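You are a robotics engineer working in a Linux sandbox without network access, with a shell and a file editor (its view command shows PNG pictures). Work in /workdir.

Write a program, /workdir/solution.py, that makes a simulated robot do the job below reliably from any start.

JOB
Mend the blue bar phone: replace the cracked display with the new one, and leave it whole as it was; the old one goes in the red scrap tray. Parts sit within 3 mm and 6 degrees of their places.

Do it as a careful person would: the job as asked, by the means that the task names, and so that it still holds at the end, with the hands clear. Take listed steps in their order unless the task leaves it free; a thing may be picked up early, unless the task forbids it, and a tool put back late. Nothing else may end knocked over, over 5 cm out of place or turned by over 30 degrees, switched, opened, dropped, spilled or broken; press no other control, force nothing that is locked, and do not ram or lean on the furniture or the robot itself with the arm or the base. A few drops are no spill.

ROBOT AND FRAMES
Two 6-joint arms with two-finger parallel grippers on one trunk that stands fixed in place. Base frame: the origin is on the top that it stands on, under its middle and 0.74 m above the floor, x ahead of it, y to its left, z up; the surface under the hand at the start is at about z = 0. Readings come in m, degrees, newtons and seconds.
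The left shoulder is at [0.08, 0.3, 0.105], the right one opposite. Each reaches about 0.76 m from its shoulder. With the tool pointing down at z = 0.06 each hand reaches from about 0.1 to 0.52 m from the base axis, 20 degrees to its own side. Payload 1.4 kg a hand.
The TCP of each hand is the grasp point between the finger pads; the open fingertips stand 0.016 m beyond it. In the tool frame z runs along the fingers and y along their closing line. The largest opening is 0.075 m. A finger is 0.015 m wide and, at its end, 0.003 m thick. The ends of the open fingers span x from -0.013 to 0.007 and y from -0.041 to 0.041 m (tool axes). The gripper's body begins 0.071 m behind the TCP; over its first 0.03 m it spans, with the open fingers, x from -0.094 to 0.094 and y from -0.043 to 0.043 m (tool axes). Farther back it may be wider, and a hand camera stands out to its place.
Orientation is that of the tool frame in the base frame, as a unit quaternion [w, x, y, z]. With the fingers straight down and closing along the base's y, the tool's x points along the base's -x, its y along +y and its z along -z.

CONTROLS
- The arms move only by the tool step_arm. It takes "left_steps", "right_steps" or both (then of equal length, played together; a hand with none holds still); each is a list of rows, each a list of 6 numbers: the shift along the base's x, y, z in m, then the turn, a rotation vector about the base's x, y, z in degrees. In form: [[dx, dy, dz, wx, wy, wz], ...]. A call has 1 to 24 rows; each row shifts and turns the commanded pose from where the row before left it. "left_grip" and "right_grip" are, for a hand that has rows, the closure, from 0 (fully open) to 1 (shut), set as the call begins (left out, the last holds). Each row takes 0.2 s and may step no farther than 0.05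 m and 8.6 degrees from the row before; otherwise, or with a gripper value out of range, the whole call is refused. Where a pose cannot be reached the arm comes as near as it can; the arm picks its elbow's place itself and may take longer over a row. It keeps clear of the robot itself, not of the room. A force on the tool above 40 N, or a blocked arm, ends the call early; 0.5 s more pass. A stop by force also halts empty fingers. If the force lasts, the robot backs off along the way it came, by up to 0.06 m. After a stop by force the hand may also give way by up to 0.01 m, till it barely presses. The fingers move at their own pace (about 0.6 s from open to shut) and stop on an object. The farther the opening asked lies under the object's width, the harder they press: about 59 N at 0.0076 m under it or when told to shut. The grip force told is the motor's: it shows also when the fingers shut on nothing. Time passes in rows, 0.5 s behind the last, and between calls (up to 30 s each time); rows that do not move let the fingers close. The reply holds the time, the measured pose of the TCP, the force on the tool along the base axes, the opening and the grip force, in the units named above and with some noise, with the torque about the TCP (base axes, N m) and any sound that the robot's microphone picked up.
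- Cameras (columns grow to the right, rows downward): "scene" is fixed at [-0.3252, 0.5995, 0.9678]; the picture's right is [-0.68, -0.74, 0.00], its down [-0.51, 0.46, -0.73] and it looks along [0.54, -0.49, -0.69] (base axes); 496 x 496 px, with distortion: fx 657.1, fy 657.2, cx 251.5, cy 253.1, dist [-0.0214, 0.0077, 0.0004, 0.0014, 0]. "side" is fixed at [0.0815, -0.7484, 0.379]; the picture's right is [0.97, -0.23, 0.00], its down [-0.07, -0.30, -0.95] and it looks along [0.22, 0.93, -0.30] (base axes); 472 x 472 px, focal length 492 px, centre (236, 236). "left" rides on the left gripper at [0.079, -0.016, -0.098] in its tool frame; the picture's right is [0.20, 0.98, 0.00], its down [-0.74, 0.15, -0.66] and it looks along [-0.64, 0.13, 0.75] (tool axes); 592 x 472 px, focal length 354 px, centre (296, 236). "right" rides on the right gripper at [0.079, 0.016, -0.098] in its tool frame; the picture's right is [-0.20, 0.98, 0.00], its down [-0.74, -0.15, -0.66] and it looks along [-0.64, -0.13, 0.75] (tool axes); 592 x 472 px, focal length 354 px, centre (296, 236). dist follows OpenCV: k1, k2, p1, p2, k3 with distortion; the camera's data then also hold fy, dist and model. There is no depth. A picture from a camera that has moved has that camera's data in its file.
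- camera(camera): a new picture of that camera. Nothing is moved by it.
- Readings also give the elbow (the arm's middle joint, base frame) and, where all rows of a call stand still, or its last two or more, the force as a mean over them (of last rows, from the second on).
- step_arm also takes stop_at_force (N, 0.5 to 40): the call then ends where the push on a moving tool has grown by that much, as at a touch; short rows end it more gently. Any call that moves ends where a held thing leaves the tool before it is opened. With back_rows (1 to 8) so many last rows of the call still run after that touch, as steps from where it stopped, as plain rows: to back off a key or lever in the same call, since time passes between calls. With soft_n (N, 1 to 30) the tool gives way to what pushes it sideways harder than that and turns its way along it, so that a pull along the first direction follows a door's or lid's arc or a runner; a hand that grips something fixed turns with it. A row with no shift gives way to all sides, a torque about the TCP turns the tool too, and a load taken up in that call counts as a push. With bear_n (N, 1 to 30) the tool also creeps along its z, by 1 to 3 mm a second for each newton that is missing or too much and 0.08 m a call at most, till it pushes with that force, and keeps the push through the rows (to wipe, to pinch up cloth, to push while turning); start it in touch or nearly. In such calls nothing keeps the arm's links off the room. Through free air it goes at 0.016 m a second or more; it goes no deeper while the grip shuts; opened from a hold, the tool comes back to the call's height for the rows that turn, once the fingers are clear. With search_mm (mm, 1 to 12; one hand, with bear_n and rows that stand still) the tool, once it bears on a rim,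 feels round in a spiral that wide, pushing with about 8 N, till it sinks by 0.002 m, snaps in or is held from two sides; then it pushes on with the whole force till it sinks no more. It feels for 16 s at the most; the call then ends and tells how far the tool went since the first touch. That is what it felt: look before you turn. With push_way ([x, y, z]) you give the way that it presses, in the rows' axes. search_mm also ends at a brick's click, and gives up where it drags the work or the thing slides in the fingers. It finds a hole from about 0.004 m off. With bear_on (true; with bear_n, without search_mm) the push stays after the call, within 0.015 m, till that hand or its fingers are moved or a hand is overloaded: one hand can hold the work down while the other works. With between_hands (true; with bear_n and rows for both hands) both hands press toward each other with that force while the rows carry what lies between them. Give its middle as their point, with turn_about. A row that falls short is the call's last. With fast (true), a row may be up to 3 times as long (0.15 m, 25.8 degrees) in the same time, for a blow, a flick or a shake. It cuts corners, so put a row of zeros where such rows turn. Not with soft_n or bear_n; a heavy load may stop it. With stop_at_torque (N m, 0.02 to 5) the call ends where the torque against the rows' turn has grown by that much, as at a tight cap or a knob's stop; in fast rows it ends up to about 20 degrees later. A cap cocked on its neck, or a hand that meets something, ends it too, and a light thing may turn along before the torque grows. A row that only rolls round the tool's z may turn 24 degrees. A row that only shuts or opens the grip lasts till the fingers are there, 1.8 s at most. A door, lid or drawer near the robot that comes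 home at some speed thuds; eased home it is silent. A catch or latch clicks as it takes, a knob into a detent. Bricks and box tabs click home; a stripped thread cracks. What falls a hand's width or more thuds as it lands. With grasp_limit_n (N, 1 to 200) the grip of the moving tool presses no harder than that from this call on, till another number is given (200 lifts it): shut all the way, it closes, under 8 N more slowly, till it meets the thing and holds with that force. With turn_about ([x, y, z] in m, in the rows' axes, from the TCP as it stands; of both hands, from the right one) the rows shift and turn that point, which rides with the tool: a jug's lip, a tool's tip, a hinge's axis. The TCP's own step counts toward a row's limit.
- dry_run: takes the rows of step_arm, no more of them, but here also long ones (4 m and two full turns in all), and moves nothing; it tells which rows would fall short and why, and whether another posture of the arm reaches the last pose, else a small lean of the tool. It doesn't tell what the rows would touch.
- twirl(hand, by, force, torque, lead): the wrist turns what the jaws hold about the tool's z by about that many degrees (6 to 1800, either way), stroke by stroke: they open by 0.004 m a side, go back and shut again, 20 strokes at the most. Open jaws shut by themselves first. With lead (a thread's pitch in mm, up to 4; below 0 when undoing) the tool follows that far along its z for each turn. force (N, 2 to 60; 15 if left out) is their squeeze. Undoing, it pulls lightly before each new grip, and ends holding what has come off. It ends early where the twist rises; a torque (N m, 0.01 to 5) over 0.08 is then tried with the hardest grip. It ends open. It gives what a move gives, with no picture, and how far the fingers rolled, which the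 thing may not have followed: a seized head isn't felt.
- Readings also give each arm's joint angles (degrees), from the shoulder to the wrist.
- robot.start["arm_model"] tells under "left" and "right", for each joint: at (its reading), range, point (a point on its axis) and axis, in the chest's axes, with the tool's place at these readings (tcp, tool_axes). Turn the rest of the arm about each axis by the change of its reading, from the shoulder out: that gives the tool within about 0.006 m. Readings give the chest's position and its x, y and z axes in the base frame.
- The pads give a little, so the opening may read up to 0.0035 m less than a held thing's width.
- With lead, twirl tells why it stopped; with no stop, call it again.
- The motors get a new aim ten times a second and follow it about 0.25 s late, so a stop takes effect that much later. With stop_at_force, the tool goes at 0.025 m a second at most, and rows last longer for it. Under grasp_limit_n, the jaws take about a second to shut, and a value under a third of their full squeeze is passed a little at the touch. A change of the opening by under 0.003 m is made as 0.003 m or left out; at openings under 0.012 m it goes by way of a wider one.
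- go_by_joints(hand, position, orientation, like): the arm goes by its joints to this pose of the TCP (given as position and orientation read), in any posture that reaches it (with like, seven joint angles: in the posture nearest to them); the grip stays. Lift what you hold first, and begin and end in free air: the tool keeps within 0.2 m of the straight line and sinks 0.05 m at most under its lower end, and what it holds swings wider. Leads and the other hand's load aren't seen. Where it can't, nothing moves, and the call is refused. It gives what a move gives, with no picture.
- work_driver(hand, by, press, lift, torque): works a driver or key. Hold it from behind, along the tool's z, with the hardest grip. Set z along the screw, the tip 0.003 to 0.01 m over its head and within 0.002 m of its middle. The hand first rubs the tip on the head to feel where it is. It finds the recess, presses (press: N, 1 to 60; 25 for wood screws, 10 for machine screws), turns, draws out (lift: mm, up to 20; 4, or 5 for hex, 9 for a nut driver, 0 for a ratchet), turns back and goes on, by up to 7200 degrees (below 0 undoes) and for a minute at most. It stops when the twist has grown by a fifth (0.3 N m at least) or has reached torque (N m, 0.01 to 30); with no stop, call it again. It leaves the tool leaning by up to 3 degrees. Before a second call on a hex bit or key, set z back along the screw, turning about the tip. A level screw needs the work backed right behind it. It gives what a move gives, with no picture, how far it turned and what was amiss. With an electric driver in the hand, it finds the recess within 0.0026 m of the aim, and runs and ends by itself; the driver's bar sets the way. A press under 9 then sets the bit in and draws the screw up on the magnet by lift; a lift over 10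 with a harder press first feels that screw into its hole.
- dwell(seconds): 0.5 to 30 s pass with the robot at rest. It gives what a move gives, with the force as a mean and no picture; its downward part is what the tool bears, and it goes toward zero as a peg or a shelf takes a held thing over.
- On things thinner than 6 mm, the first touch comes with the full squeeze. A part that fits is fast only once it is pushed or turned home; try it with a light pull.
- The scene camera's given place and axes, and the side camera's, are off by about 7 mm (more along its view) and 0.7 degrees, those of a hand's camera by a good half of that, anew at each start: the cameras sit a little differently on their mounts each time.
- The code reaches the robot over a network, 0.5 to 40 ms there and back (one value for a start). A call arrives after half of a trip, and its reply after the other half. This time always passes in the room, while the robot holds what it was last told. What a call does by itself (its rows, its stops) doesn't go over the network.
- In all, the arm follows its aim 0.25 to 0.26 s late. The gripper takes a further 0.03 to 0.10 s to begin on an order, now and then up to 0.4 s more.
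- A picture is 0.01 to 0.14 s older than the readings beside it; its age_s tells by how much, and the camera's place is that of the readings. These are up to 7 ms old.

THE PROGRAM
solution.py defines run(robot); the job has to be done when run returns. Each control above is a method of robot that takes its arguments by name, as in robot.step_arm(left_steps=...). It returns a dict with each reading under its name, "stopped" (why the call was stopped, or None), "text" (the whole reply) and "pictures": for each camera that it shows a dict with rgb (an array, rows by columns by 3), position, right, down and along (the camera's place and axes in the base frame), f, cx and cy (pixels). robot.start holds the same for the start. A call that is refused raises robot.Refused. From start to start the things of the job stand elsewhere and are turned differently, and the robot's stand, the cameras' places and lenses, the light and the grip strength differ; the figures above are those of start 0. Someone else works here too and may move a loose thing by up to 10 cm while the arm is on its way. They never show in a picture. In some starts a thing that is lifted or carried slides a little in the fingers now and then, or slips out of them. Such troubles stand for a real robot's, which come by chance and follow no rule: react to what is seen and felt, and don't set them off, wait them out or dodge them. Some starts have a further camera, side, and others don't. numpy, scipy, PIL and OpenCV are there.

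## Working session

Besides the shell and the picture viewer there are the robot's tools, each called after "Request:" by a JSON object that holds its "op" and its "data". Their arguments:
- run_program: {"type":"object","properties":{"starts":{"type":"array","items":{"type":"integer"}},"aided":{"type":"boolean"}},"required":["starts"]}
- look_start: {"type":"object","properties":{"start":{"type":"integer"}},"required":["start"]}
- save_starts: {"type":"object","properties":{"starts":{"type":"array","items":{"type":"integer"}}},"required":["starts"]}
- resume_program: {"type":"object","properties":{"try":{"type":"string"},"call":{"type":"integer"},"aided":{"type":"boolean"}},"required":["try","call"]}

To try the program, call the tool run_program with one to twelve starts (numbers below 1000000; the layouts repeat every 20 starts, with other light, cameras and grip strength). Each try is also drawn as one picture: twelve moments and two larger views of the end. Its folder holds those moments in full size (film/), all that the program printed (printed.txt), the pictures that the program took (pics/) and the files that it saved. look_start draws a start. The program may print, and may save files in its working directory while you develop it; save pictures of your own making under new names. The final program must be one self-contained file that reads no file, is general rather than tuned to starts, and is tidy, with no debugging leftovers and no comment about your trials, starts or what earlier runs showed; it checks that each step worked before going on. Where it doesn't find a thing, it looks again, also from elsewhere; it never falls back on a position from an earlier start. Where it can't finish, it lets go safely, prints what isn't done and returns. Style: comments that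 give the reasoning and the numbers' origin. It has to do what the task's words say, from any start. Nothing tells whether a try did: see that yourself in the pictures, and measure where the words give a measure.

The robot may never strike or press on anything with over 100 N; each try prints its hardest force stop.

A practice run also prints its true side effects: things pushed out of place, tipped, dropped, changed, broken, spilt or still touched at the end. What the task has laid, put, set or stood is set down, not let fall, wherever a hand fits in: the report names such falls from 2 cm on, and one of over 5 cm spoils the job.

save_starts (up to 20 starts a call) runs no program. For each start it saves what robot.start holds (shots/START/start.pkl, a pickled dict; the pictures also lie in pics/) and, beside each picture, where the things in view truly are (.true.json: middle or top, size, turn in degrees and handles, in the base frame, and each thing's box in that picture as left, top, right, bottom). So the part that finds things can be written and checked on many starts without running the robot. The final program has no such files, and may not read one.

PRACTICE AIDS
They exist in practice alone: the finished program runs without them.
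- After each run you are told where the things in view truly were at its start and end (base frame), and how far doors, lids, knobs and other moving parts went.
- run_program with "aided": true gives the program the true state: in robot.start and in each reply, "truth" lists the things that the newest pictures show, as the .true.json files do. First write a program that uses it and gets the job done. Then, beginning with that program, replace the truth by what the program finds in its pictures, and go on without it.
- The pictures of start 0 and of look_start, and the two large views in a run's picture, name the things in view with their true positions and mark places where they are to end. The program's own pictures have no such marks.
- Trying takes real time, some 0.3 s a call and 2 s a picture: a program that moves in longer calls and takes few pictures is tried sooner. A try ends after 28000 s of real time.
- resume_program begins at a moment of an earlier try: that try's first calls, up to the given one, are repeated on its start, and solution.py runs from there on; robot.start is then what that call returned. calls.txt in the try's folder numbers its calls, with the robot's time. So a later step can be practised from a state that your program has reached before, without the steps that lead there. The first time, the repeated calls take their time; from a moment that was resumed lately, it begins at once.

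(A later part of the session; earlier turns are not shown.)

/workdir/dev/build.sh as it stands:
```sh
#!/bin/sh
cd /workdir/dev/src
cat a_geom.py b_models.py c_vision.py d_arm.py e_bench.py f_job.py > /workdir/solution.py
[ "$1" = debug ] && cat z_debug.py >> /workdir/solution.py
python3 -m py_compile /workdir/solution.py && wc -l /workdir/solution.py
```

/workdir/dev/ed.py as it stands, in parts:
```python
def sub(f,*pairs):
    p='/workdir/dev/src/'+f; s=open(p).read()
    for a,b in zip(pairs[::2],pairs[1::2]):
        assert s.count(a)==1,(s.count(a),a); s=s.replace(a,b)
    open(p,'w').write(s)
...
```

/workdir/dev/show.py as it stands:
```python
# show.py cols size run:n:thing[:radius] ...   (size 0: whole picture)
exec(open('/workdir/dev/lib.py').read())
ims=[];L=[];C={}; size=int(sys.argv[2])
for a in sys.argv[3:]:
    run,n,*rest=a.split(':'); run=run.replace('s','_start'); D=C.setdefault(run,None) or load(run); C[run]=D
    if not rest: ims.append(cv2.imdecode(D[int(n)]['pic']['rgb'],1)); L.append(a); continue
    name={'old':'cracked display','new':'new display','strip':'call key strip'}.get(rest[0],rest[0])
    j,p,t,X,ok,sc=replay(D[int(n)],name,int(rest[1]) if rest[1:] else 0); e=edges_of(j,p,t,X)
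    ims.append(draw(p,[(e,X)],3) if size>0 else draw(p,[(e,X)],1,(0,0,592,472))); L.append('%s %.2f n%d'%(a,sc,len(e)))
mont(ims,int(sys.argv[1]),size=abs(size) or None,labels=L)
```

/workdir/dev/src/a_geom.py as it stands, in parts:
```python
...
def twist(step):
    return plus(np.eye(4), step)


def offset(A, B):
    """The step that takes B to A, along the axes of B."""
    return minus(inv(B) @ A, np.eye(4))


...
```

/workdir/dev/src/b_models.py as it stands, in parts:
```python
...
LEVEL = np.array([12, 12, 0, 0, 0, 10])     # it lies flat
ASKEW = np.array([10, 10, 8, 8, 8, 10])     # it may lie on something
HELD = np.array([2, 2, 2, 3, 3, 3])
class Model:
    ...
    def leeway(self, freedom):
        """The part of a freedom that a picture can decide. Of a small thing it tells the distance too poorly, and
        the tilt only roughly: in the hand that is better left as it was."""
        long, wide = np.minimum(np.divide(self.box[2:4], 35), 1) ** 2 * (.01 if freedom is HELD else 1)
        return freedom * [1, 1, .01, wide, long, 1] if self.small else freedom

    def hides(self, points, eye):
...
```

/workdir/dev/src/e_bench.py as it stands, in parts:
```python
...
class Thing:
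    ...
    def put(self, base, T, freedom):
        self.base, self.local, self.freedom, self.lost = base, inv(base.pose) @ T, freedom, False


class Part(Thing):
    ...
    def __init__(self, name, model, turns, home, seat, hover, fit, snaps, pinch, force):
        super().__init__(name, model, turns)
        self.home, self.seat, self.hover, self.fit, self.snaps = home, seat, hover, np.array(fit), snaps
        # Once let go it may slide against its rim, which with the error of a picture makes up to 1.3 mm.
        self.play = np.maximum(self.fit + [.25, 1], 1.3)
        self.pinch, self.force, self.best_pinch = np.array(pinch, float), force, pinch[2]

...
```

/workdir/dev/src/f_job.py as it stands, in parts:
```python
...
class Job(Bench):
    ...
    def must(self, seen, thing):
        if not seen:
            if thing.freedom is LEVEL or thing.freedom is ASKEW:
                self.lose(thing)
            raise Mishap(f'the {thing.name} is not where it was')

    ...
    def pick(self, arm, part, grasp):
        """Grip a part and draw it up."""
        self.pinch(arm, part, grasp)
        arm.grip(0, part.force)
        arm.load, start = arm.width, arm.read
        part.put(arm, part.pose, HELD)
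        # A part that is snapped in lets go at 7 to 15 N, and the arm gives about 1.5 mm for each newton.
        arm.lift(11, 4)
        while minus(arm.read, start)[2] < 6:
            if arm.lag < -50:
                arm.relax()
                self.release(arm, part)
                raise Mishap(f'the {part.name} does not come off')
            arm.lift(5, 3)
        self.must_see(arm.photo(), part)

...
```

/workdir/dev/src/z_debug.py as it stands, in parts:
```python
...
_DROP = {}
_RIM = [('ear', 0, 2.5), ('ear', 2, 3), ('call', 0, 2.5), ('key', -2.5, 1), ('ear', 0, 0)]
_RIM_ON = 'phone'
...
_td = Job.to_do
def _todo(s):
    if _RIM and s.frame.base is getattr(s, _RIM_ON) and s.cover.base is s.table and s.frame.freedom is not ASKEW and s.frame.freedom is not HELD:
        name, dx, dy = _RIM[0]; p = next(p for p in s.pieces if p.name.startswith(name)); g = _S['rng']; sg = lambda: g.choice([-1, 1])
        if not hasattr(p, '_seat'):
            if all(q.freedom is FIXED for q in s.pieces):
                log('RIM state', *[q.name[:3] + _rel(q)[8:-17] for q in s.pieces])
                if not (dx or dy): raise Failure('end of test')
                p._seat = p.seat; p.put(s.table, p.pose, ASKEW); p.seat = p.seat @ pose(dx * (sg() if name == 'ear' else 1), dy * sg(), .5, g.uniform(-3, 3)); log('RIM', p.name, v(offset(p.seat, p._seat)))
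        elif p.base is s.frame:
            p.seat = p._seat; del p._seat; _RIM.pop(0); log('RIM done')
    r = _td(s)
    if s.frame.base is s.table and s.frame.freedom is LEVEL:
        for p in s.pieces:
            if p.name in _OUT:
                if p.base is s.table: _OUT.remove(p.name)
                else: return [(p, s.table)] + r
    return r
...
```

```bash
cd /workdir/runs; ls -d 03*; grep -v 'reaches\|route str\|would fall\|nudge\|relax\|settle\|see phone\|skim' 037_start39/log.txt | awk '$1>=340 && $1<=460' | cut -c1-190
```

```text
030_start19
031_start19
032_start19
033_start19
034_start19
035_start19
036_start38
036_start39
036_start42
036_start43
037_start39
037_start43
 344   510    grip [75.0] -> 75.1 at (272 -49 65.2 y100 t0.0)
 345   510    misfit new dis [0.40 0.00] [0.30 0.37 0.00 0.00 0.00 0.07] TRUE rel [0.0 0.0 0.0] tilt 0 z [0.016, 0.022]
 345   510    confirm #75 new display True score 0.86
 345   510    judge new display phone TRUE rel [0.0 0.0 0.0] tilt 0 z [0.016, 0.022]
 347   510    plan right grasp(-8 0 18.3 y0 t0.0) -> phone (256 -84 16.3 y-3 t0.0)
 347   510 pick  right frame (-8 0 18.3 y0 t0.0)
 350   519    grip [65.3] -> 65.0 at (219 -8 76.9 y-7 t0.3)
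 351   519    #76 see frame ok 0.82/0.65/33 (257 16 0.0 y-9 t0.0) derr [1.4 -2.6 -2.3 -1.6 -0.7 0.1] true(248 23 0 y-4 t0)
 353   524    grip [61.4] -> 60.9 at (247 16 30.6 y-9 t0.1)
 354   524    #77 see frame ok 0.73/0.55/25 (255 19 0.0 y-7 t0.0) derr [0.2 1.0 -1.1 0.6 -0.1 -0.0] true(248 23 0 y-4 t0)
 359   528    #78 see frame ok 0.72/0.59/25 (254 20 0.0 y-7 t0.0) derr [-0.4 0.5 -0.2 0.3 -0.1 -0.0] true(248 23 0 y-4 t0)
 362   531    #79 see frame ok 0.72/0.57/25 (253 20 0.0 y-7 t0.0) derr [-0.2 -0.2 -0.2 -0.1 0.1 -0.0] true(248 23 0 y-4 t0)
 369   537    #80 see frame ok 0.75/0.63/25 (253 20 0.0 y-7 t0.0) derr [0.0 0.1 0.3 -0.0 -0.0 0.0] true(248 23 0 y-4 t0)
 369   537    steer [1.0 1.0 0.3 0.1 0.2 0.1]
 370   540    grip [0.0 15.0] -> 50.8 at (245 22 18.6 y-7 t0.2)
 371   541    grip [0.0 45.0] -> 50.2 at (245 22 18.6 y-7 t0.2)
 373   543    #81 see frame ok 0.67/0.49/25 in hand [9.5 0.3 -19.2 0.1 0.5 -2.3]
 374   543    plan right grasp(-10 -1 19.1 y2 t0.6) -> phone (256 -84 16.3 y-3 t0.0)
 374   543 insert  right frame
 376   548    #82 see frame ok 0.67/0.52/25 in hand [8.9 -0.0 -18.4 0.0 0.4 -0.2]
 378   551    #83 see frame NO 0.64/0.58/25 in hand [8.9 -0.0 -18.4 0.0 0.4 -0.2]
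 378   551 MISHAP the frame is not where it was
 379   551    plan right grasp(-9 0 18.4 y0 t0.4) -> phone (256 -84 16.3 y-3 t0.0)
 379   551 insert  right frame
 381   553    #84 see frame NO 0.64/0.57/25 in hand [8.9 -0.0 -18.4 0.0 0.4 -0.2]
 381   553 MISHAP the frame is not where it was
 382   553    plan right grasp(-9 0 18.4 y0 t0.4) -> phone (256 -84 16.3 y-3 t0.0)
 382   553 insert  right frame
 384   556    #85 see frame ok 0.65/0.57/25 in hand [8.9 -0.0 -18.4 0.1 0.4 -0.2]
 386   559    #86 see frame ok 0.65/0.63/25 in hand [8.9 -0.0 -18.4 -0.1 0.4 -0.2]
 397   569    touch_down lag 4.5 f [1.6 -0.7 3.6] miss [-0.3 -0.1 1.1 0.0 0.0 0.0]
 398   569    #87 see frame ok 0.67/0.63/25 in hand [9.2 1.0 -18.5 2.0 0.4 -1.9]
 398   569    misfit frame [2.36 2.99] [0.39 0.60 1.33 1.73 -0.88 -1.66] TRUE rel [0.0 0.0 0.0] tilt 1 z [0.016, 0.027]
 408   578    touch_down lag 4.2 f [0.4 -1.1 2.6] miss [0.1 0.2 3.5 0.0 -0.1 -0.0]
 409   578    #88 see frame ok 0.65/0.64/25 in hand [9.0 1.1 -18.2 2.2 0.7 -1.9]
 409   578    misfit frame [0.53 4.77] [0.28 0.44 4.04 0.34 0.56 -0.09] TRUE rel [0.0 -1.0 2.0] tilt 1 z [0.019, 0.029]
 424   590    touch_down lag 5.8 f [-0.6 1.5 4.2] miss [0.2 1.0 2.1 0.3 -0.2 -0.2]
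 425   590    #89 see frame ok 0.70/0.69/25 in hand [8.8 -0.0 -18.5 -0.0 2.1 -0.2]
 425   590    misfit frame [1.50 4.31] [-0.18 0.10 1.97 -2.06 1.35 1.36] TRUE rel [0.0 0.0 2.0] tilt 2 z [0.017, 0.027]
 437   602    touch_down lag 4.6 f [0.8 0.8 4.3] miss [-0.4 0.9 1.3 0.1 0.0 0.3]
 438   602    #90 see frame ok 0.75/0.65/25 in hand [8.7 -0.0 -18.4 0.4 2.1 -0.2]
 438   602    misfit frame [0.67 1.91] [-0.48 -0.04 1.25 0.58 -0.39 0.42] TRUE rel [0.0 0.0 0.0] tilt 1 z [0.016, 0.026]
 441   606    !! None ['heard: snap']
 443   610    grip [59.2] -> 59.2 at (247 -84 33.9 y-2 t2.7)
 446   612    confirm #91 frame False score 0.74
 446   612    #91 see frame ok 0.81/0.73/25 (255 -84 16.9 y-5 t1.0) derr [-0.0 0.0 0.0 0.0 -0.0 0.0] true(256 -80 16 y1 t0)
 446   612    #91 see frame ok 0.81/0.73/25 (255 -84 16.9 y-5 t1.0) derr [-0.0 0.0 0.0 0.0 -0.0 0.0] true(256 -80 16 y1 t0)
 446   612    misfit frame [2.33 1.76] [-0.41 -0.36 0.63 -0.25 0.99 -1.88] TRUE rel [0.0 0.0 1.0] tilt 0 z [0.016, 0.024]
 446   612    judge frame table TRUE rel [0.0 0.0 1.0] tilt 0 z [0.016, 0.024]
 446   612    misfit keypad [0.11 0.00] [0.01 0.07 -0.00 -0.00 0.00 -0.12] TRUE rel [1.0 1.6 -2.0] tilt 1 z [0.023, 0.03]
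 446   612    confirm #91 keypad True score 0.99
 446   612    misfit call ke [0.88 0.00] [-0.32 -0.12 0.00 -0.00 0.00 1.53] TRUE rel [0.0 0.1 -1.0] tilt 0 z [0.023, 0.029]
 446   612    confirm #91 call key strip True score 0.99
 446   612    confirm #91 earpiece False score 0.77
 448   612    plan left grasp(-8 0 18.3 y0 t0.0) -> table (247 17 0.0 y-5 t0.0)
 448   612 pick  left frame (-8 0 18.3 y0 t0.0)
 448   612 park  right
 454   639    grip [65.3] -> 65.0 at (235 -57 92.1 y-5 t0.9)
 455   639    #92 see frame ok 0.71/0.70/57 (256 -84 17.1 y-3 t0.8) derr [0.0 -0.0 0.0 -0.0 -0.0 0.0] true(256 -80 16 y1 t0)
 455   639    #92 see frame ok 0.70/0.70/25 (256 -84 17.1 y-3 t0.7) derr [-0.0 0.0 -0.0 0.0 0.0 0.0] true(256 -80 16 y1 t0)
 457   646    grip [61.4] -> 61.2 at (248 -82 47.7 y-2 t0.9)
 458   646    #93 see frame ok 0.74/0.51/25 (256 -84 16.0 y-2 t1.2) derr [0.0 0.0 0.0 0.0 -0.0 0.0] true(256 -80 16 y1 t0)
 458   646    #93 see frame ok 0.74/0.49/25 (256 -84 16.1 y-2 t1.2) derr [-0.0 -0.0 -0.0 -0.0 0.0 -0.0] true(256 -80 16 y1 t0)
```

```bash
cd /workdir/runs; grep -v 'reaches\|route str\|would fall\|nudge\|relax\|see phone\|skim' 037_start43/log.txt | awk '$1>=255 && $1<=400' | cut -c1-190
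```

```text
 256   384    settle [-0.8 -0.6 -0.3 0.1 0.1 -0.1]
 258   384    #56 see new dis ok 1.00/0.00/1 (343 -193 0.0 y-174 t0.0) derr [-0.1 0.0 0.0 -0.1 0.0 0.0] true(350 -199 0 y-175 t0)
 258   384    steer [0.2 0.9 0.3 0.1 0.0 0.1]
 259   387    grip [0.0 15.0] -> 43.0 at (341 -193 18.1 y-83 t0.3)
 260   388    grip [0.0 22.0] -> 43.0 at (341 -193 18.1 y-83 t0.3)
 262   390    #57 see new dis ok 1.00/0.00/1 in hand [0.5 0.1 -18.0 0.2 -0.1 -90.1]
 263   390    plan right grasp(0 -0 18.0 y90 t0.2) -> phone (375 -74 16.3 y1 t0.0)
 263   390 insert  right new display
 266   400    #58 see new dis ok 0.92/0.76/25 in hand [0.1 0.0 -18.8 -0.7 -1.6 -89.9]
 268   402    #59 see new dis ok 0.93/0.74/25 in hand [0.1 0.0 -18.8 -0.7 -1.6 -89.9]
 269   403    settle [-0.2 0.4 -0.9 -0.2 0.1 -0.1]
 275   408    touch_down lag 5.7 f [1.0 0.6 2.7] miss [0.1 0.2 1.5 0.1 -0.2 0.2]
 276   408    #60 see new dis ok 0.84/0.73/25 in hand [-0.8 0.0 -17.6 -1.5 -1.0 -89.9]
 276   408    misfit new dis [1.48 2.72] [-0.19 -1.43 2.34 -0.96 -0.11 0.12] TRUE rel [0.0 0.0 0.0] tilt 0 z [0.016, 0.022]
 278   410    settle [0.1 -0.0 1.0 0.0 -0.3 -0.1]
 286   416    touch_down lag 4.7 f [-0.8 -1.7 1.1] miss [0.3 0.6 3.6 -0.1 -0.2 0.0]
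 287   416    #61 see new dis ok 0.96/0.00/1 in hand [0.1 0.0 -18.9 -0.8 -1.5 -89.9]
 287   416    misfit new dis [1.97 2.69] [0.91 1.94 2.28 1.01 -0.17 -0.06] TRUE rel [1.0 3.0 0.0] tilt 1 z [0.017, 0.023]
 289   418    settle [-0.3 -0.2 -0.3 -0.2 0.3 0.0]
 296   423    touch_down lag 4.7 f [1.8 1.3 4.3] miss [-0.4 0.8 0.8 0.1 -0.4 0.0]
 297   423    #62 see new dis ok 0.96/0.36/14 in hand [0.2 0.0 -18.8 -1.3 -1.2 -89.9]
 297   423    misfit new dis [1.19 1.60] [0.07 -1.16 1.16 -0.69 -0.53 -0.09] TRUE rel [0.0 0.0 0.0] tilt 1 z [0.016, 0.022]
 298   425    settle [-0.1 0.1 0.2 -0.3 -0.1 -0.1]
 306   431    touch_down lag 5.2 f [-1.2 -1.5 0.8] miss [-0.2 -0.4 1.8 -0.0 0.1 -0.1]
 307   431    #63 see new dis ok 0.92/0.90/25 in hand [-1.9 0.1 -16.0 -2.6 0.1 -90.0]
 307   431    misfit new dis [1.71 5.35] [-0.98 -1.69 4.65 -1.79 0.23 -0.01] TRUE rel [-1.0 1.0 0.0] tilt 0 z [0.017, 0.023]
 309   434    settle [0.1 -0.1 -0.4 0.2 0.1 -0.2]
 315   438    touch_down lag 5.2 f [-2.0 -1.6 2.2] miss [-0.6 0.9 5.0 0.1 -0.3 0.1]
 316   438    #64 see new dis ok 0.93/0.83/25 in hand [0.1 0.0 -18.8 -0.8 -1.4 -89.9]
 316   438    misfit new dis [2.48 2.79] [0.21 2.45 1.92 2.45 -0.07 -0.03] TRUE rel [0.0 3.0 0.0] tilt 2 z [0.016, 0.023]
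 318   440    settle [0.3 -0.1 0.0 -0.1 0.3 0.1]
 325   445    touch_down lag 4.8 f [2.8 2.5 2.3] miss [0.1 -1.4 2.0 0.3 -0.3 -0.1]
 326   445    #65 see new dis ok 0.89/0.74/25 in hand [0.2 0.0 -19.0 -0.5 -1.7 -89.9]
 326   445    misfit new dis [0.92 1.87] [-0.83 0.19 1.60 0.39 -0.37 0.26] TRUE rel [-1.0 1.0 0.0] tilt 0 z [0.017, 0.022]
 332   451    settle [0.5 0.2 0.2 -0.0 0.0 -0.1]
 342   458    touch_down lag 5.5 f [3.5 1.1 2.1] miss [0.5 0.1 2.3 0.1 -0.0 0.1]
 343   458    #66 see new dis ok 0.96/0.00/1 in hand [0.2 0.0 -18.9 -0.5 -1.7 -89.9]
 343   458    misfit new dis [1.86 2.57] [1.84 -0.80 2.40 0.17 -0.28 0.05] TRUE rel [2.0 0.0 0.0] tilt 0 z [0.017, 0.023]
 346   461    settle [-0.2 -0.0 0.4 -0.2 -0.0 0.0]
 353   466    touch_down lag 5.3 f [0.5 -0.5 1.3] miss [0.1 -0.1 1.6 0.0 -0.1 -0.1]
 354   466    #67 see new dis ok 0.91/0.90/25 in hand [0.2 0.0 -19.0 -0.4 -1.8 -89.9]
 354   466    misfit new dis [1.00 1.71] [-0.94 0.10 1.61 0.13 0.14 -0.16] TRUE rel [-1.0 1.0 0.0] tilt 0 z [0.017, 0.022]
 361   473    settle [0.1 -0.1 -0.1 -0.1 -0.1 0.2]
 370   480    touch_down lag 5.0 f [4.2 2.8 2.5] miss [0.4 -0.5 1.1 -0.0 -0.2 -0.1]
 371   480    #68 see new dis ok 0.93/0.78/25 in hand [0.1 0.0 -18.9 -0.5 -1.6 -89.9]
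 371   480    misfit new dis [1.10 1.21] [0.20 -1.09 1.12 -0.23 -0.01 0.02] TRUE rel [0.0 0.0 0.0] tilt 0 z [0.016, 0.022]
 373   484    settle [-0.5 0.1 -0.9 0.1 0.1 -0.2]
 382   490    touch_down lag 4.4 f [-1.1 -1.1 2.1] miss [-0.8 -0.2 0.7 0.0 -0.1 0.0]
 383   490    #69 see new dis ok 0.87/0.76/25 in hand [0.1 0.0 -18.9 -0.4 -1.6 -89.9]
 383   490    misfit new dis [0.60 1.24] [0.12 -0.55 1.15 0.05 -0.21 -0.13] TRUE rel [0.0 0.0 0.0] tilt 0 z [0.016, 0.022]
 385   495    grip [52.0] -> 52.2 at (375 -75 36.7 y91 t1.3)
 388   497 check  new display
 391   501    grip [75.0] -> 74.9 at (372 -39 67.1 y100 t0.3)
 392   501    misfit new dis [0.32 0.00] [-0.14 -0.16 0.00 0.00 0.00 -0.42] TRUE rel [0.0 0.0 0.0] tilt 0 z [0.016, 0.022]
 392   501    confirm #71 new display True score 0.87
 392   501    judge new display phone TRUE rel [0.0 0.0 0.0] tilt 0 z [0.016, 0.022]
 394   501    plan right grasp(-8 0 18.3 y0 t0.0) -> phone (351 -75 16.3 y1 t0.0)
 394   501 pick  right frame (-8 0 18.3 y0 t0.0)
 397   510    grip [65.3] -> 65.1 at (288 2 74.2 y-1 t0.2)
 398   510    #72 see frame ok 0.98/0.37/2 (313 31 0.0 y1 t0.0) derr [0.0 -1.5 -2.4 -1.0 0.0 -0.0] true(319 31 0 y0 t0)
 400   514    grip [61.4] -> 60.9 at (306 29 30.5 y0 t0.2)
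```

```bash
cd /workdir/runs; for d in 02[0-9]_* 03[67]_*; do [ -f $d/log.txt ] && awk -v d=$d '/ insert /{if(n)printf "%s:%d ",name,n; name=$5; n=0} /touch_down/{if(name!="")n++} / (pick|lay) /{if(n)printf "%s:%d ",name,n; name=""; n=0} END{if(n)printf "%s:%d ",name,n; print d}' $d/log.txt; done
```

```text
new:1 frame:1 cover:5 020_start21
new:1 frame:1 cover:2 020_start26
020_start27
new:1 020_start28
new:4 020_start29
020_start33
new:1 frame:1 cover:1 021_start10
new:2 frame:1 cover:2 021_start11
new:1 new:1 frame:1 cover:1 021_start27
021_start33
023_start13
new:3 frame:1 023_start28
new:1 frame:1 cover:1 023_start29
023_start33
new:1 frame:1 cover:2 025_start12
new:1 frame:1 cover:1 025_start13
new:2 frame:1 cover:1 025_start14
new:1 frame:1 cover:2 025_start28
026_start18
call:10 call:10 call:10 call:1 call:1 call:4 call:2 call:2 call:3 earpiece:3 earpiece:3 call:4 call:7 026_start19
026_start22
026_start23
keypad:10 keypad:10 keypad:10 keypad:10 keypad:11 027_start18
new:1 new:1 frame:1 cover:1 027_start19
keypad:5 027_start22
new:2 frame:1 cover:1 027_start23
new:1 frame:1 earpiece:1 earpiece:10 call:10 call:4 keypad:10 keypad:8 keypad:1 keypad:1 036_start38
new:1 frame:1 earpiece:3 call:7 keypad:4 keypad:10 keypad:10 036_start39
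new:7 frame:1 036_start42
new:3 frame:1 earpiece:1 earpiece:7 call:10 call:1 keypad:3 keypad:8 keypad:10 keypad:10 keypad:1 keypad:1 036_start43
new:1 frame:4 037_start39
new:10 frame:1 cover:1 037_start43
```

```bash
cd /workdir/dev; python3 show.py 3 520 037s39:81:frame 037s39:83:frame 037s39:91:frame 037s43:60:new 037s43:62:new 037s43:68:new
```

```text
(no output)
```

View /tmp/m.png

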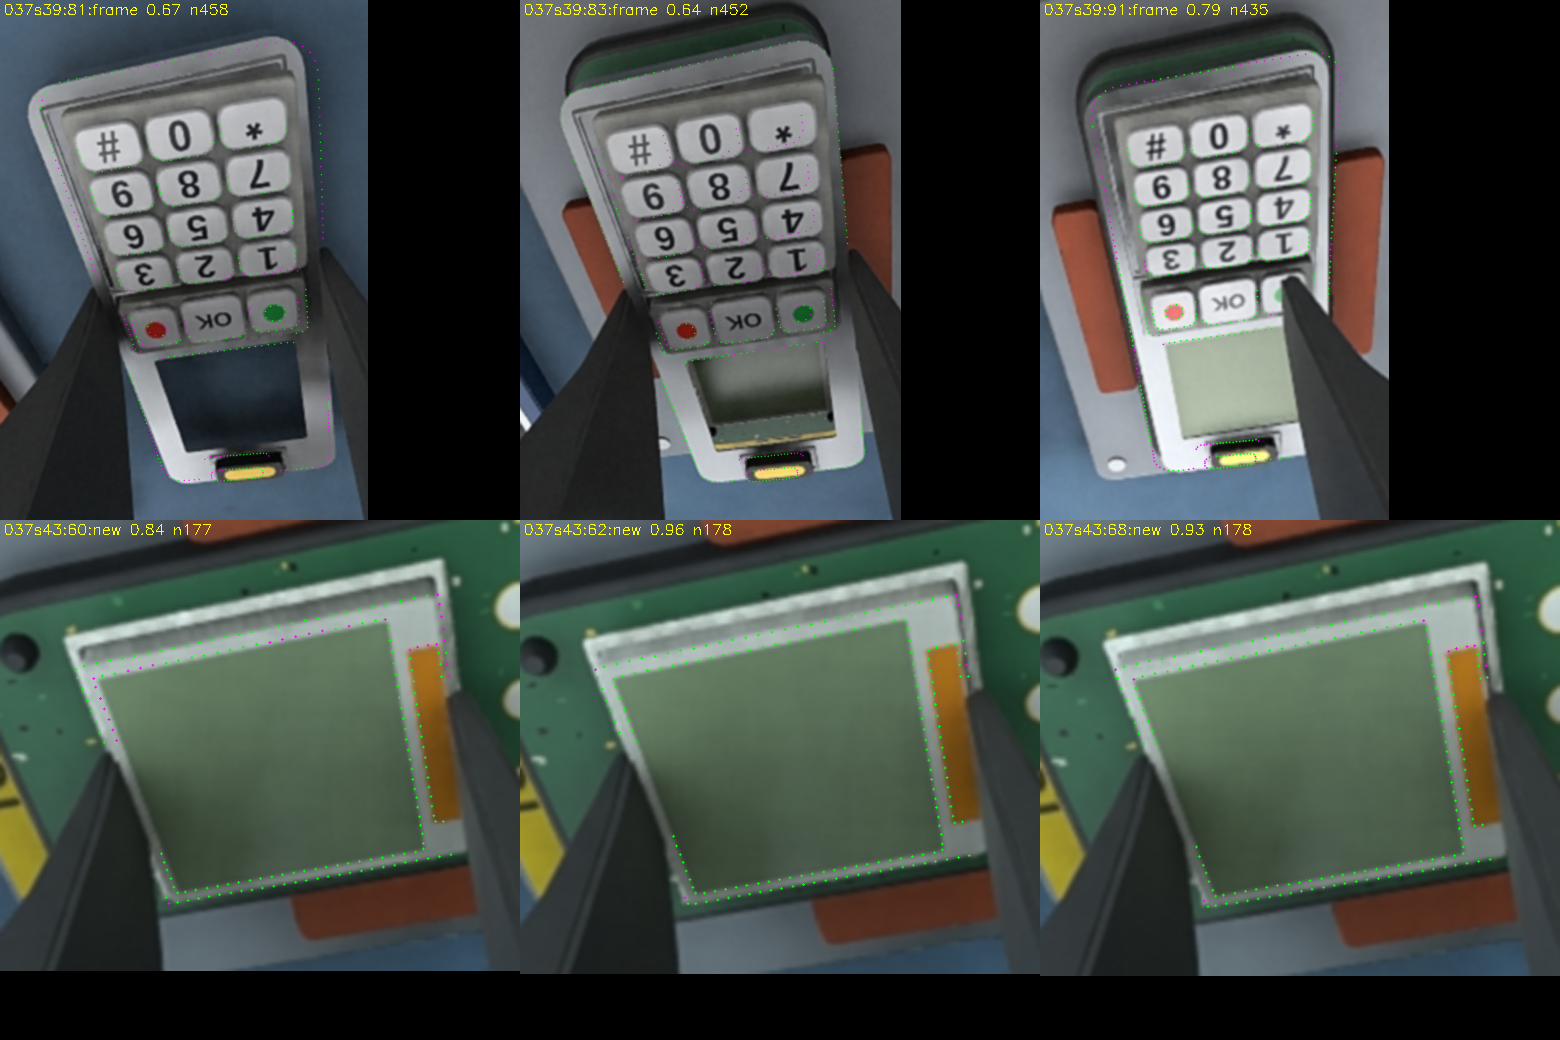

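```bash
cd /workdir/runs; for d in 037_start39 037_start43; do echo == $d; grep -v 'reaches\|route str\|would fall\|nudge\|relax\|settle\|skim' $d/log.txt | sed -n '/RIM state/,$p' | grep -i 'earp\|MISHAP\|plan\|steer' | head -42 | cut -c1-170; done
```

```text
== 037_start39
  87   178 RIM earpiece [0.0 -2.5 0.5 0.0 0.0 -2.0]
  89   178    plan right grasp(-8 0 18.3 y0 t0.0) -> table (247 17 0.0 y-3 t0.0)
 106   195    steer [0.5 1.0 0.2 0.1 0.1 0.2]
 111   200    plan right grasp(-9 0 18.5 y0 t0.2) -> table (247 17 0.0 y-3 t0.0)
 126   214    plan right grasp(-0 -0 18.5 y90 t0.0) -> frame (303 11 7.0 y-5 t0.0)
 126   214 pick  right earpiece (-0 -0 18.5 y90 t0.0)
 130   227    #31 see earpiec ok 0.76/0.61/41 (305 9 13.0 y-2 t0.7) derr [0.0 0.0 0.0 0.0 -0.0 -0.0] true(301 22 6 y0 t0)
 130   227    #31 see earpiec ok 0.78/0.04/22 (307 17 6.9 y-2 t2.4) derr [-0.0 -0.0 -0.0 -0.0 0.0 0.0] true(301 22 6 y0 t0)
 130   227 MISHAP the earpiece has moved
 132   227    plan left grasp(0 0 18.5 y-90 t0.0) -> frame (306 14 7.0 y-5 t0.0)
 132   227 pick  left earpiece (0 0 18.5 y-90 t0.0)
 138   252    #32 see earpiec ok 0.93/0.87/38 (310 20 6.1 y-2 t0.2) derr [0.0 -0.0 0.0 -0.0 -0.0 -0.0] true(301 22 6 y0 t0)
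 138   252    #32 see earpiec ok 0.86/0.37/22 (310 20 6.8 y-3 t0.5) derr [0.0 0.0 -0.0 0.0 -0.0 0.0] true(301 22 6 y0 t0)
 141   256    #33 see earpiec ok 0.84/0.31/22 (309 21 7.5 y-3 t0.9) derr [-0.0 0.1 -0.1 0.0 0.0 0.0] true(301 22 6 y0 t0)
 141   256    #33 see earpiec ok 0.77/0.40/22 (310 21 6.7 y-3 t1.7) derr [-0.0 0.0 -0.0 0.0 0.0 -0.0] true(301 22 6 y0 t0)
 145   260    #34 see earpiec ok 0.98/0.00/1 (309 20 6.7 y-3 t1.0) derr [-0.0 0.1 -0.2 0.1 0.0 -0.0] true(301 22 6 y0 t0)
 145   260    #34 see earpiec ok 0.98/0.00/4 (309 20 6.9 y-3 t1.0) derr [-0.0 0.0 -0.0 0.0 0.0 -0.0] true(301 22 6 y0 t0)
 145   260    steer [0.1 0.7 0.3 0.1 0.0 0.4]
 149   267    #35 see earpiec ok 0.84/0.00/13 in hand [-0.1 0.6 -18.2 -0.2 0.1 92.3]
 150   267    plan left grasp(-1 -0 18.2 y-92 t0.2) -> frame (309 18 7.0 y-5 t0.0)
 150   267 insert  left earpiece
 152   268    #36 see earpiec ok 0.91/0.00/13 in hand [-0.1 0.7 -18.2 -0.2 0.1 93.8]
 154   270    #37 see earpiec ok 0.91/0.44/22 in hand [-0.1 0.6 -18.2 -0.2 0.1 95.8]
 160   275    #38 see earpiec ok 0.91/0.11/19 in hand [-0.2 0.8 -18.2 -0.2 0.1 96.2]
 160   275    steer [0.3 0.3 0.4 0.2 0.2 0.1]
 164   281 check  earpiece
 168   285    misfit earpiec [1.36 0.00] [-0.53 0.06 0.00 0.00 0.00 -4.74] TRUE rel [-0.1 -0.5 -8.0] tilt 3 z [0.006, 0.012]
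 168   285    confirm #40 earpiece False score 0.97
 168   285    #40 see earpiec ok 1.00/0.00/1 (308 16 8.1 y-10 t1.2) derr [-0.0 0.0 -0.0 0.0 0.0 0.0] true(300 19 6 y-8 t3)
 168   285    #40 see earpiec ok 0.97/0.00/1 (308 15 6.7 y-10 t1.2) derr [-0.0 0.0 -0.0 0.0 0.0 -0.0] true(300 19 6 y-8 t3)
 168   285    misfit earpiec [1.41 0.29] [-0.47 -0.17 -0.29 0.00 0.00 -5.35] TRUE rel [-0.1 -0.5 -8.0] tilt 3 z [0.006, 0.012]
 168   285    judge earpiece table TRUE rel [-0.1 -0.5 -8.0] tilt 3 z [0.006, 0.012]
 170   285    plan left grasp(-0 0 18.5 y0 t0.0) -> frame (308 15 7.0 y-5 t0.0)
 170   285 pick  left earpiece (-0 0 18.5 y0 t0.0)
 174   297    #41 see earpiec ok 0.96/0.00/1 (306 19 6.7 y-10 t0.1) derr [-0.1 -0.0 -0.2 0.0 0.1 -0.0] true(300 19 6 y-8 t3)
 174   297    #41 see earpiec ok 0.96/0.00/1 (306 19 6.7 y-10 t0.1) derr [-0.0 0.0 -0.0 0.0 0.0 -0.0] true(300 19 6 y-8 t3)
 177   302    #42 see earpiec ok 1.00/0.29/16 (306 21 6.7 y-8 t0.5) derr [-0.1 -0.0 -0.1 -0.0 0.0 -0.0] true(300 19 6 y-8 t3)
 177   302    #42 see earpiec ok 1.00/0.29/19 (306 21 6.7 y-8 t0.6) derr [-0.0 -0.0 -0.0 -0.0 0.0 -0.0] true(300 19 6 y-8 t3)
 185   309    #43 see earpiec ok 0.98/0.00/1 (306 21 6.7 y-7 t0.3) derr [-0.0 0.0 0.0 0.0 0.0 -0.0] true(300 19 6 y-8 t3)
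 185   309    #43 see earpiec ok 0.98/0.00/1 (306 21 6.7 y-7 t0.3) derr [-0.0 0.0 0.0 0.0 0.0 -0.0] true(300 19 6 y-8 t3)
 189   313    #44 see earpiec ok 1.00/0.00/1 (306 22 6.7 y-7 t0.3) derr [-0.0 0.0 0.0 0.0 0.0 -0.0] true(300 19 6 y-8 t3)
 189   313    #44 see earpiec ok 1.00/0.00/1 (306 22 6.7 y-7 t0.3) derr [-0.0 0.0 0.0 0.0 0.0 -0.0] true(300 19 6 y-8 t3)
== 037_start43
  77   164 RIM earpiece [0.0 2.5 0.5 0.0 0.0 -1.9]
  83   169    plan right grasp(-8 0 18.3 y0 t0.0) -> table (313 38 0.0 y1 t0.0)
  95   186    steer [0.6 0.9 0.5 0.0 0.1 0.1]
 100   192    plan right grasp(-7 0 18.2 y0 t0.4) -> table (313 38 0.0 y1 t0.0)
 118   208    plan right grasp(-3 0 19.1 y0 t10.0) -> frame (367 39 7.0 y-1 t0.0)
 118   208 pick  right earpiece (-3 0 19.1 y0 t10.0)
 122   216    #30 see earpiec ok 1.00/0.44/18 (365 38 5.0 y-0 t1.6) derr [-0.1 -0.1 -0.1 -0.1 0.0 0.0] true(371 31 6 y0 t0)
 122   216    #30 see earpiec ok 0.98/0.00/1 (364 36 6.8 y1 t1.2) derr [-0.1 -0.1 -0.1 -0.0 0.0 0.0] true(371 31 6 y0 t0)
 122   216 MISHAP the earpiece has moved
 124   216    plan left grasp(-0 0 18.5 y0 t0.0) -> frame (367 39 7.0 y-1 t0.0)
 124   216 pick  left earpiece (-0 0 18.5 y0 t0.0)
 131   241    #31 see earpiec ok 0.85/0.78/38 (361 27 13.0 y-2 t0.5) derr [0.1 -0.0 0.2 -0.0 -0.1 0.0] true(371 31 6 y0 t0)
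 131   241    #31 see earpiec ok 0.80/0.35/25 (365 27 6.7 y-2 t0.1) derr [-0.0 0.0 -0.0 0.0 0.0 -0.0] true(371 31 6 y0 t0)
 134   246    #32 see earpiec ok 0.93/0.29/25 (364 26 6.2 y-2 t0.6) derr [-0.1 -0.0 -0.2 -0.0 0.1 -0.0] true(371 31 6 y0 t0)
 134   246    #32 see earpiec ok 0.85/0.40/22 (364 26 6.7 y-2 t0.3) derr [-0.0 -0.0 -0.0 -0.0 0.0 -0.0] true(371 31 6 y0 t0)
 144   254    #33 see earpiec ok 0.80/0.29/25 (365 28 6.8 y-1 t1.1) derr [-0.1 -0.0 -0.2 -0.0 0.1 -0.0] true(371 31 6 y0 t0)
 144   254    #33 see earpiec ok 0.80/0.29/25 (365 28 6.8 y-1 t1.2) derr [-0.0 -0.0 -0.0 -0.0 0.0 -0.0] true(371 31 6 y0 t0)
 144   254    steer [0.6 0.3 0.3 0.4 0.0 0.7]
 148   260    #34 see earpiec ok 1.00/0.00/1 in hand [0.6 -0.1 -18.7 -0.2 -0.0 0.1]
 149   260    plan left grasp(-1 0 18.7 y-0 t0.2) -> frame (365 30 7.0 y-3 t0.0)
 149   260 insert  left earpiece
 151   262    #35 see earpiec ok 0.86/0.53/22 in hand [0.7 -0.1 -18.7 -0.2 -0.0 0.1]
 153   263    #36 see earpiec ok 0.90/0.54/22 in hand [0.7 -0.1 -18.7 -0.2 -0.0 0.0]
 157   266    #37 see earpiec ok 0.69/0.54/25 in hand [0.3 0.1 -18.7 -0.2 -0.0 -1.9]
 162   270    #38 see earpiec NO 0.58/0.40/22 in hand [0.3 0.1 -18.7 -0.2 -0.0 -1.9]
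 162   270 MISHAP the earpiece is not where it was
 163   270    plan left grasp(-0 -0 18.7 y2 t0.2) -> frame (365 30 7.0 y-4 t0.0)
 163   270 insert  left earpiece
 165   271    #39 see earpiec ok 0.72/0.43/25 in hand [0.8 -0.0 -18.7 -0.2 -0.0 0.4]
 167   273    #40 see earpiec ok 1.00/0.00/1 in hand [0.6 -0.1 -18.7 -0.2 -0.0 0.2]
 173   277    #41 see earpiec ok 0.96/0.00/1 in hand [0.6 -0.1 -18.7 -0.2 -0.0 0.5]
 173   277    steer [0.5 0.2 0.6 0.3 0.2 0.2]
 177   282 check  earpiece
 182   292    misfit earpiec [0.60 0.00] [0.56 -0.03 0.00 0.00 0.00 -0.26] TRUE rel [0.9 -0.5 -2.0] tilt 3 z [0.006, 0.012]
 182   292    confirm #43 earpiece True score 0.89
 182   292    judge earpiece frame TRUE rel [0.9 -0.5 -2.0] tilt 3 z [0.006, 0.012]
 185   292    plan left grasp(0 3 19.6 y-90 t10.0) -> tray (243 336 4.0 y145 t0.0)
 219   326    steer [0.1 1.1 1.3 0.3 0.0 0.0]
 224   332    plan left grasp(0 2 19.4 y-90 t9.6) -> tray (243 336 4.0 y115 t0.0)
 228   347 MISHAP the tray has moved
 229   347    plan left grasp(0 3 19.5 y-90 t10.2) -> tray (224 353 4.0 y145 t0.0)
 246   362    plan right grasp(-0 -0 19.0 y90 t0.0) -> phone (375 -74 16.3 y1 t0.0)
```

```bash
cd /workdir/dev; cp -r src src_037; python3 - <<'E'
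exec(open('/workdir/dev/ed.py').read())
sub('b_models.py','''        the tilt only roughly: in the hand that is better left as it was."""
        long, wide = np.minimum(np.divide(self.box[2:4], 35), 1) ** 2 * (.01 if freedom is HELD else 1)
        return freedom * [1, 1, .01, wide, long, 1] if self.small else freedom
''','''        tilt and turn only roughly: in the hand the fingers settle those better."""
        long, wide = np.minimum(np.divide(self.box[2:4], 35), 1) ** 2
        turning = (.01, .01, .1) if freedom is HELD else (wide, long, 1)
        return freedom * [1, 1, .01, *turning] if self.small else freedom
''')
sub('e_bench.py','''        # Once let go it may slide against its rim, which with the error of a picture makes up to 1.3 mm.
        self.play = np.maximum(self.fit + [.25, 1], 1.3)
''','''        # Once let go it may slide against its rim, which with the error of a picture makes up to 1.3 mm. A snap is
        # surer than a picture.
        self.play = 2 * self.fit if snaps else np.maximum(self.fit + [.25, 1], 1.3)
''')
sub('f_job.py','''        if not seen:
            if thing.freedom is LEVEL''','''        if not seen and not (thing is self.held and thing.model.small):     # the fingers hide much of a small part
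            if thing.freedom is LEVEL''',
'''        part.put(arm, part.pose, HELD)
''','''        miss = offset(inv(part.pose) @ arm.pose, grasp) * [1, 0, 1, 0, 1, 0]    # the fingers centre and square it
        part.put(arm, arm.pose @ inv(grasp @ twist(miss)), HELD)
''')
sub('z_debug.py','''    r = _td(s)
''','''    r = _td(s)
    if _RIM and s.frame.base is getattr(s, _RIM_ON) and s.cover.base is s.table and s.frame.freedom is not ASKEW and s.frame.freedom is not HELD:
        return [x for x in r if x[0] in s.pieces] or [(s.pieces[2], s.frame)]
''',"'ear', 0, 2.5), ('ear', 2, 3), ('call', 0, 2.5), ('key', -2.5, 1), ('ear', 0, 0)","'ear', 0, 2.5), ('ear', 2, 3), ('ear', 2, 0), ('call', 0, 2.5), ('key', -2.5, 1), ('ear', 0, 0)")
E
grep -n -A22 '^def _todo' src/z_debug.py
```

```text
105:def _todo(s):
106-    if _RIM and s.frame.base is getattr(s, _RIM_ON) and s.cover.base is s.table and s.frame.freedom is not ASKEW and s.frame.freedom is not HELD:
107-        name, dx, dy = _RIM[0]; p = next(p for p in s.pieces if p.name.startswith(name)); g = _S['rng']; sg = lambda: g.choice([-1, 1])
108-        if not hasattr(p, '_seat'):
109-            if all(q.freedom is FIXED for q in s.pieces):
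110-                log('RIM state', *[q.name[:3] + _rel(q)[8:-17] for q in s.pieces])
111-                if not (dx or dy): raise Failure('end of test')
112-                p._seat = p.seat; p.put(s.table, p.pose, ASKEW); p.seat = p.seat @ pose(dx * (sg() if name == 'ear' else 1), dy * sg(), .5, g.uniform(-3, 3)); log('RIM', p.name, v(offset(p.seat, p._seat)))
113-        elif p.base is s.frame:
114-            p.seat = p._seat; del p._seat; _RIM.pop(0); log('RIM done')
115-    r = _td(s)
116-    if _RIM and s.frame.base is getattr(s, _RIM_ON) and s.cover.base is s.table and s.frame.freedom is not ASKEW and s.frame.freedom is not HELD:
117-        return [x for x in r if x[0] in s.pieces] or [(s.pieces[2], s.frame)]
118-    if s.frame.base is s.table and s.frame.freedom is LEVEL:
119-        for p in s.pieces:
120-            if p.name in _OUT:
121-                if p.base is s.table: _OUT.remove(p.name)
122-                else: return [(p, s.table)] + r
123-    return r
124-Job.to_do = _todo
125-_ji = Job.__init__
126-def _jinit(s, robot): _ji(s, robot); _S['job'] = s; _S['rng'] = np.random.default_rng(int(robot.start['pictures']['left']['rgb'].sum()))
127-Job.__init__ = _jinit
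```

```bash
cd /workdir/dev; sh build.sh debug
```

```text
1601 /workdir/solution.py
```

Request:
{"op": "run_program", "data": {"starts": [38,39,43], "aided": true}}

```text
start 38: the program ran to its end; ended at 784 s after 560 calls; force stops 0; side effects: none; picture: runs/038_start38/film.png
truly, at the start (base frame, m): new display middle [0.188, -0.002, 0.003], turned 120.0 degrees; earpiece middle [0.258, -0.13, 0.025], turned -90.0 degrees; call key strip middle [0.2, -0.13, 0.026], turned -90.0 degrees; number keypad middle [0.17, -0.13, 0.026], turned -90.0 degrees; rear housing middle [0.206, -0.13, 0.014], turned -90.0 degrees; steel inner frame middle [0.206, -0.13, 0.02], turned -90.0 degrees; blue front cover middle [0.206, -0.13, 0.023], turned -90.0 degrees; cracked display middle [0.23, -0.13, 0.019], turned -90.0 degrees; scrap tray top [0.138, 0.172, 0.004], turned -56.0 degrees; bar phone leaflet middle [0.411, -0.085, 0.133], turned -95.0 degrees; red scrap tray middle [0.138, 0.172, 0.01], turned -56.0 degrees; screen press leaflet middle [0.469, -0.545, 0.133], turned -90.0 degrees; gold phone body middle [0.146, -0.53, 0.004], turned -90.0 degrees; red pressure plate middle [0.301, -0.57, 0.017], turned 0.0 degrees; new white screen middle [0.146, -0.62, 0.015], turned -90.0 degrees; screen rest middle [0.146, -0.62, 0.007], turned -90.0 degrees
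truly, at the end (base frame, m): new display middle [0.188, -0.002, 0.003], turned 120.0 degrees; earpiece middle [0.258, -0.13, 0.025], turned -91.0 degrees; call key strip middle [0.2, -0.13, 0.026], turned -91.0 degrees; number keypad middle [0.171, -0.13, 0.026], turned -90.0 degrees; rear housing middle [0.206, -0.13, 0.014], turned -90.0 degrees; steel inner frame middle [0.206, -0.13, 0.02], turned -90.0 degrees; blue front cover middle [0.193, 0.076, 0.006], turned -60.0 degrees; cracked display middle [0.23, -0.13, 0.019], turned -90.0 degrees; scrap tray top [0.138, 0.172, 0.004], turned -56.0 degrees; gold phone body middle [0.146, -0.53, 0.004], turned -90.0 degrees; red pressure plate middle [0.301, -0.57, 0.017], turned 0.0 degrees; new white screen middle [0.146, -0.62, 0.015], turned -90.0 degrees; screen rest middle [0.146, -0.62, 0.007], turned -90.0 degrees; red scrap tray middle [0.138, 0.172, 0.01], turned -56.0 degrees; screen press leaflet middle [0.469, -0.545, 0.133], turned -90.0 degrees; bar phone leaflet middle [0.468, -0.089, 0.133], turned -90.0 degrees
again: the fingers missed the earpiece
stopped: end of test
ing of the above exception, another exception occurred:

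Traceback (most recent call last):
  File "solution.py", line 1598, in run
    try: _run(_Robot(robot))
         ~~~~^^^^^^^^^^^^^^^
  File "solution.py", line 1455, in run
    print('not done:', ', '.join(f'{part.name} to {place.name}' for part, place in job.to_do()))
                                                                                   ~~~~~~~~~^^
  File "solution.py", line 1570, in _todo
    if not (dx or dy): raise Failure('end of test')
                       ^^^^^^^^^^^^^^^^^^^^^^^^^^^^
<run_path>.Failure: end of test

calls 560 pics 123 clock 784 cpu 171 real 1024

start 39: the program ran to its end; ended at 897 s after 586 calls; force stops 0; side effects: none; picture: runs/038_start39/film.png
truly, at the start (base frame, m): new display middle [0.263, 0.101, 0.003], turned 112.0 degrees; call key strip middle [0.25, -0.08, 0.026], turned -90.0 degrees; number keypad middle [0.22, -0.08, 0.026], turned -90.0 degrees; rear housing middle [0.256, -0.08, 0.014], turned -90.0 degrees; steel inner frame middle [0.256, -0.08, 0.02], turned -90.0 degrees; blue front cover middle [0.256, -0.08, 0.023], turned -90.0 degrees; cracked display middle [0.28, -0.08, 0.019], turned -90.0 degrees; scrap tray top [0.276, 0.221, 0.004], turned -93.0 degrees; red scrap tray middle [0.276, 0.221, 0.01], turned -93.0 degrees; bar phone leaflet middle [0.474, 0.185, 0.133], turned -92.0 degrees; screen press leaflet middle [0.519, -0.495, 0.133], turned -90.0 degrees; red pressure plate middle [0.351, -0.52, 0.017], turned 0.0 degrees
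truly, at the end (base frame, m): new display middle [0.263, 0.101, 0.003], turned 112.0 degrees; earpiece middle [0.308, -0.08, 0.025], turned -90.0 degrees; call key strip middle [0.25, -0.08, 0.026], turned -90.0 degrees; number keypad middle [0.22, -0.08, 0.026], turned -91.0 degrees; rear housing middle [0.256, -0.08, 0.014], turned -90.0 degrees; steel inner frame middle [0.256, -0.08, 0.02], turned -90.0 degrees; blue front cover middle [0.261, -0.184, 0.006], turned -90.0 degrees; cracked display middle [0.28, -0.08, 0.019], turned -90.0 degrees; scrap tray top [0.276, 0.221, 0.004], turned -93.0 degrees; gold phone body middle [0.196, -0.48, 0.004], turned -90.0 degrees; new white screen middle [0.196, -0.57, 0.015], turned -90.0 degrees; screen rest middle [0.196, -0.57, 0.007], turned -90.0 degrees; red scrap tray middle [0.276, 0.221, 0.01], turned -93.0 degrees; red pressure plate middle [0.351, -0.52, 0.017], turned 0.0 degrees; screen press leaflet middle [0.519, -0.495, 0.133], turned -90.0 degrees; bar phone leaflet middle [0.474, 0.185, 0.133], turned -92.0 degrees
stopped: end of test
ing of the above exception, another exception occurred:

Traceback (most recent call last):
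  File "solution.py", line 1598, in run
    try: _run(_Robot(robot))
         ~~~~^^^^^^^^^^^^^^^
  File "solution.py", line 1455, in run
    print('not done:', ', '.join(f'{part.name} to {place.name}' for part, place in job.to_do()))
                                                                                   ~~~~~~~~~^^
  File "solution.py", line 1570, in _todo
    if not (dx or dy): raise Failure('end of test')
                       ^^^^^^^^^^^^^^^^^^^^^^^^^^^^
<run_path>.Failure: end of test

calls 586 pics 120 clock 897 cpu 145 real 1050

start 43: the program ran to its end; ended at 801 s after 623 calls; force stops 0; side effects: none; picture: runs/038_start43/film.png
truly, at the start (base frame, m): new display middle [0.35, -0.199, 0.003], turned 95.0 degrees; call key strip middle [0.35, -0.08, 0.026], turned -90.0 degrees; number keypad middle [0.32, -0.08, 0.026], turned -90.0 degrees; rear housing middle [0.356, -0.08, 0.014], turned -90.0 degrees; steel inner frame middle [0.356, -0.08, 0.02], turned -90.0 degrees; blue front cover middle [0.356, -0.08, 0.023], turned -90.0 degrees; cracked display middle [0.38, -0.08, 0.019], turned -90.0 degrees; scrap tray top [0.231, 0.332, 0.004], turned -65.0 degrees; red scrap tray middle [0.231, 0.332, 0.01], turned -65.0 degrees; gold phone body middle [0.296, -0.48, 0.004], turned -90.0 degrees; red pressure plate middle [0.451, -0.52, 0.017], turned 0.0 degrees; bar phone leaflet middle [0.581, 0.095, 0.133], turned -89.0 degrees; screen press leaflet middle [0.619, -0.495, 0.133], turned -90.0 degrees; new white screen middle [0.296, -0.57, 0.015], turned -90.0 degrees; screen rest middle [0.296, -0.57, 0.007], turned -90.0 degrees
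truly, at the end (base frame, m): new display middle [0.35, -0.199, 0.003], turned 95.0 degrees; earpiece middle [0.408, -0.08, 0.025], turned -90.0 degrees; call key strip middle [0.349, -0.08, 0.026], turned -90.0 degrees; number keypad middle [0.32, -0.08, 0.026], turned -90.0 degrees; rear housing middle [0.356, -0.08, 0.014], turned -90.0 degrees; steel inner frame middle [0.356, -0.08, 0.02], turned -90.0 degrees; blue front cover middle [0.258, -0.211, 0.006], turned -30.0 degrees; cracked display middle [0.38, -0.08, 0.019], turned -90.0 degrees; scrap tray top [0.231, 0.332, 0.004], turned -65.0 degrees; red scrap tray middle [0.231, 0.332, 0.01], turned -65.0 degrees; gold phone body middle [0.296, -0.48, 0.004], turned -90.0 degrees; new white screen middle [0.296, -0.57, 0.015], turned -90.0 degrees; screen rest middle [0.296, -0.57, 0.007], turned -90.0 degrees; red pressure plate middle [0.451, -0.52, 0.017], turned 0.0 degrees; screen press leaflet middle [0.619, -0.495, 0.133], turned -90.0 degrees
stopped: end of test
ing of the above exception, another exception occurred:

Traceback (most recent call last):
  File "solution.py", line 1598, in run
    try: _run(_Robot(robot))
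         ~~~~^^^^^^^^^^^^^^^
  File "solution.py", line 1455, in run
    print('not done:', ', '.join(f'{part.name} to {place.name}' for part, place in job.to_do()))
                                                                                   ~~~~~~~~~^^
  File "solution.py", line 1570, in _todo
    if not (dx or dy): raise Failure('end of test')
                       ^^^^^^^^^^^^^^^^^^^^^^^^^^^^
<run_path>.Failure: end of test

calls 623 pics 124 clock 800 cpu 153 real 1031
```

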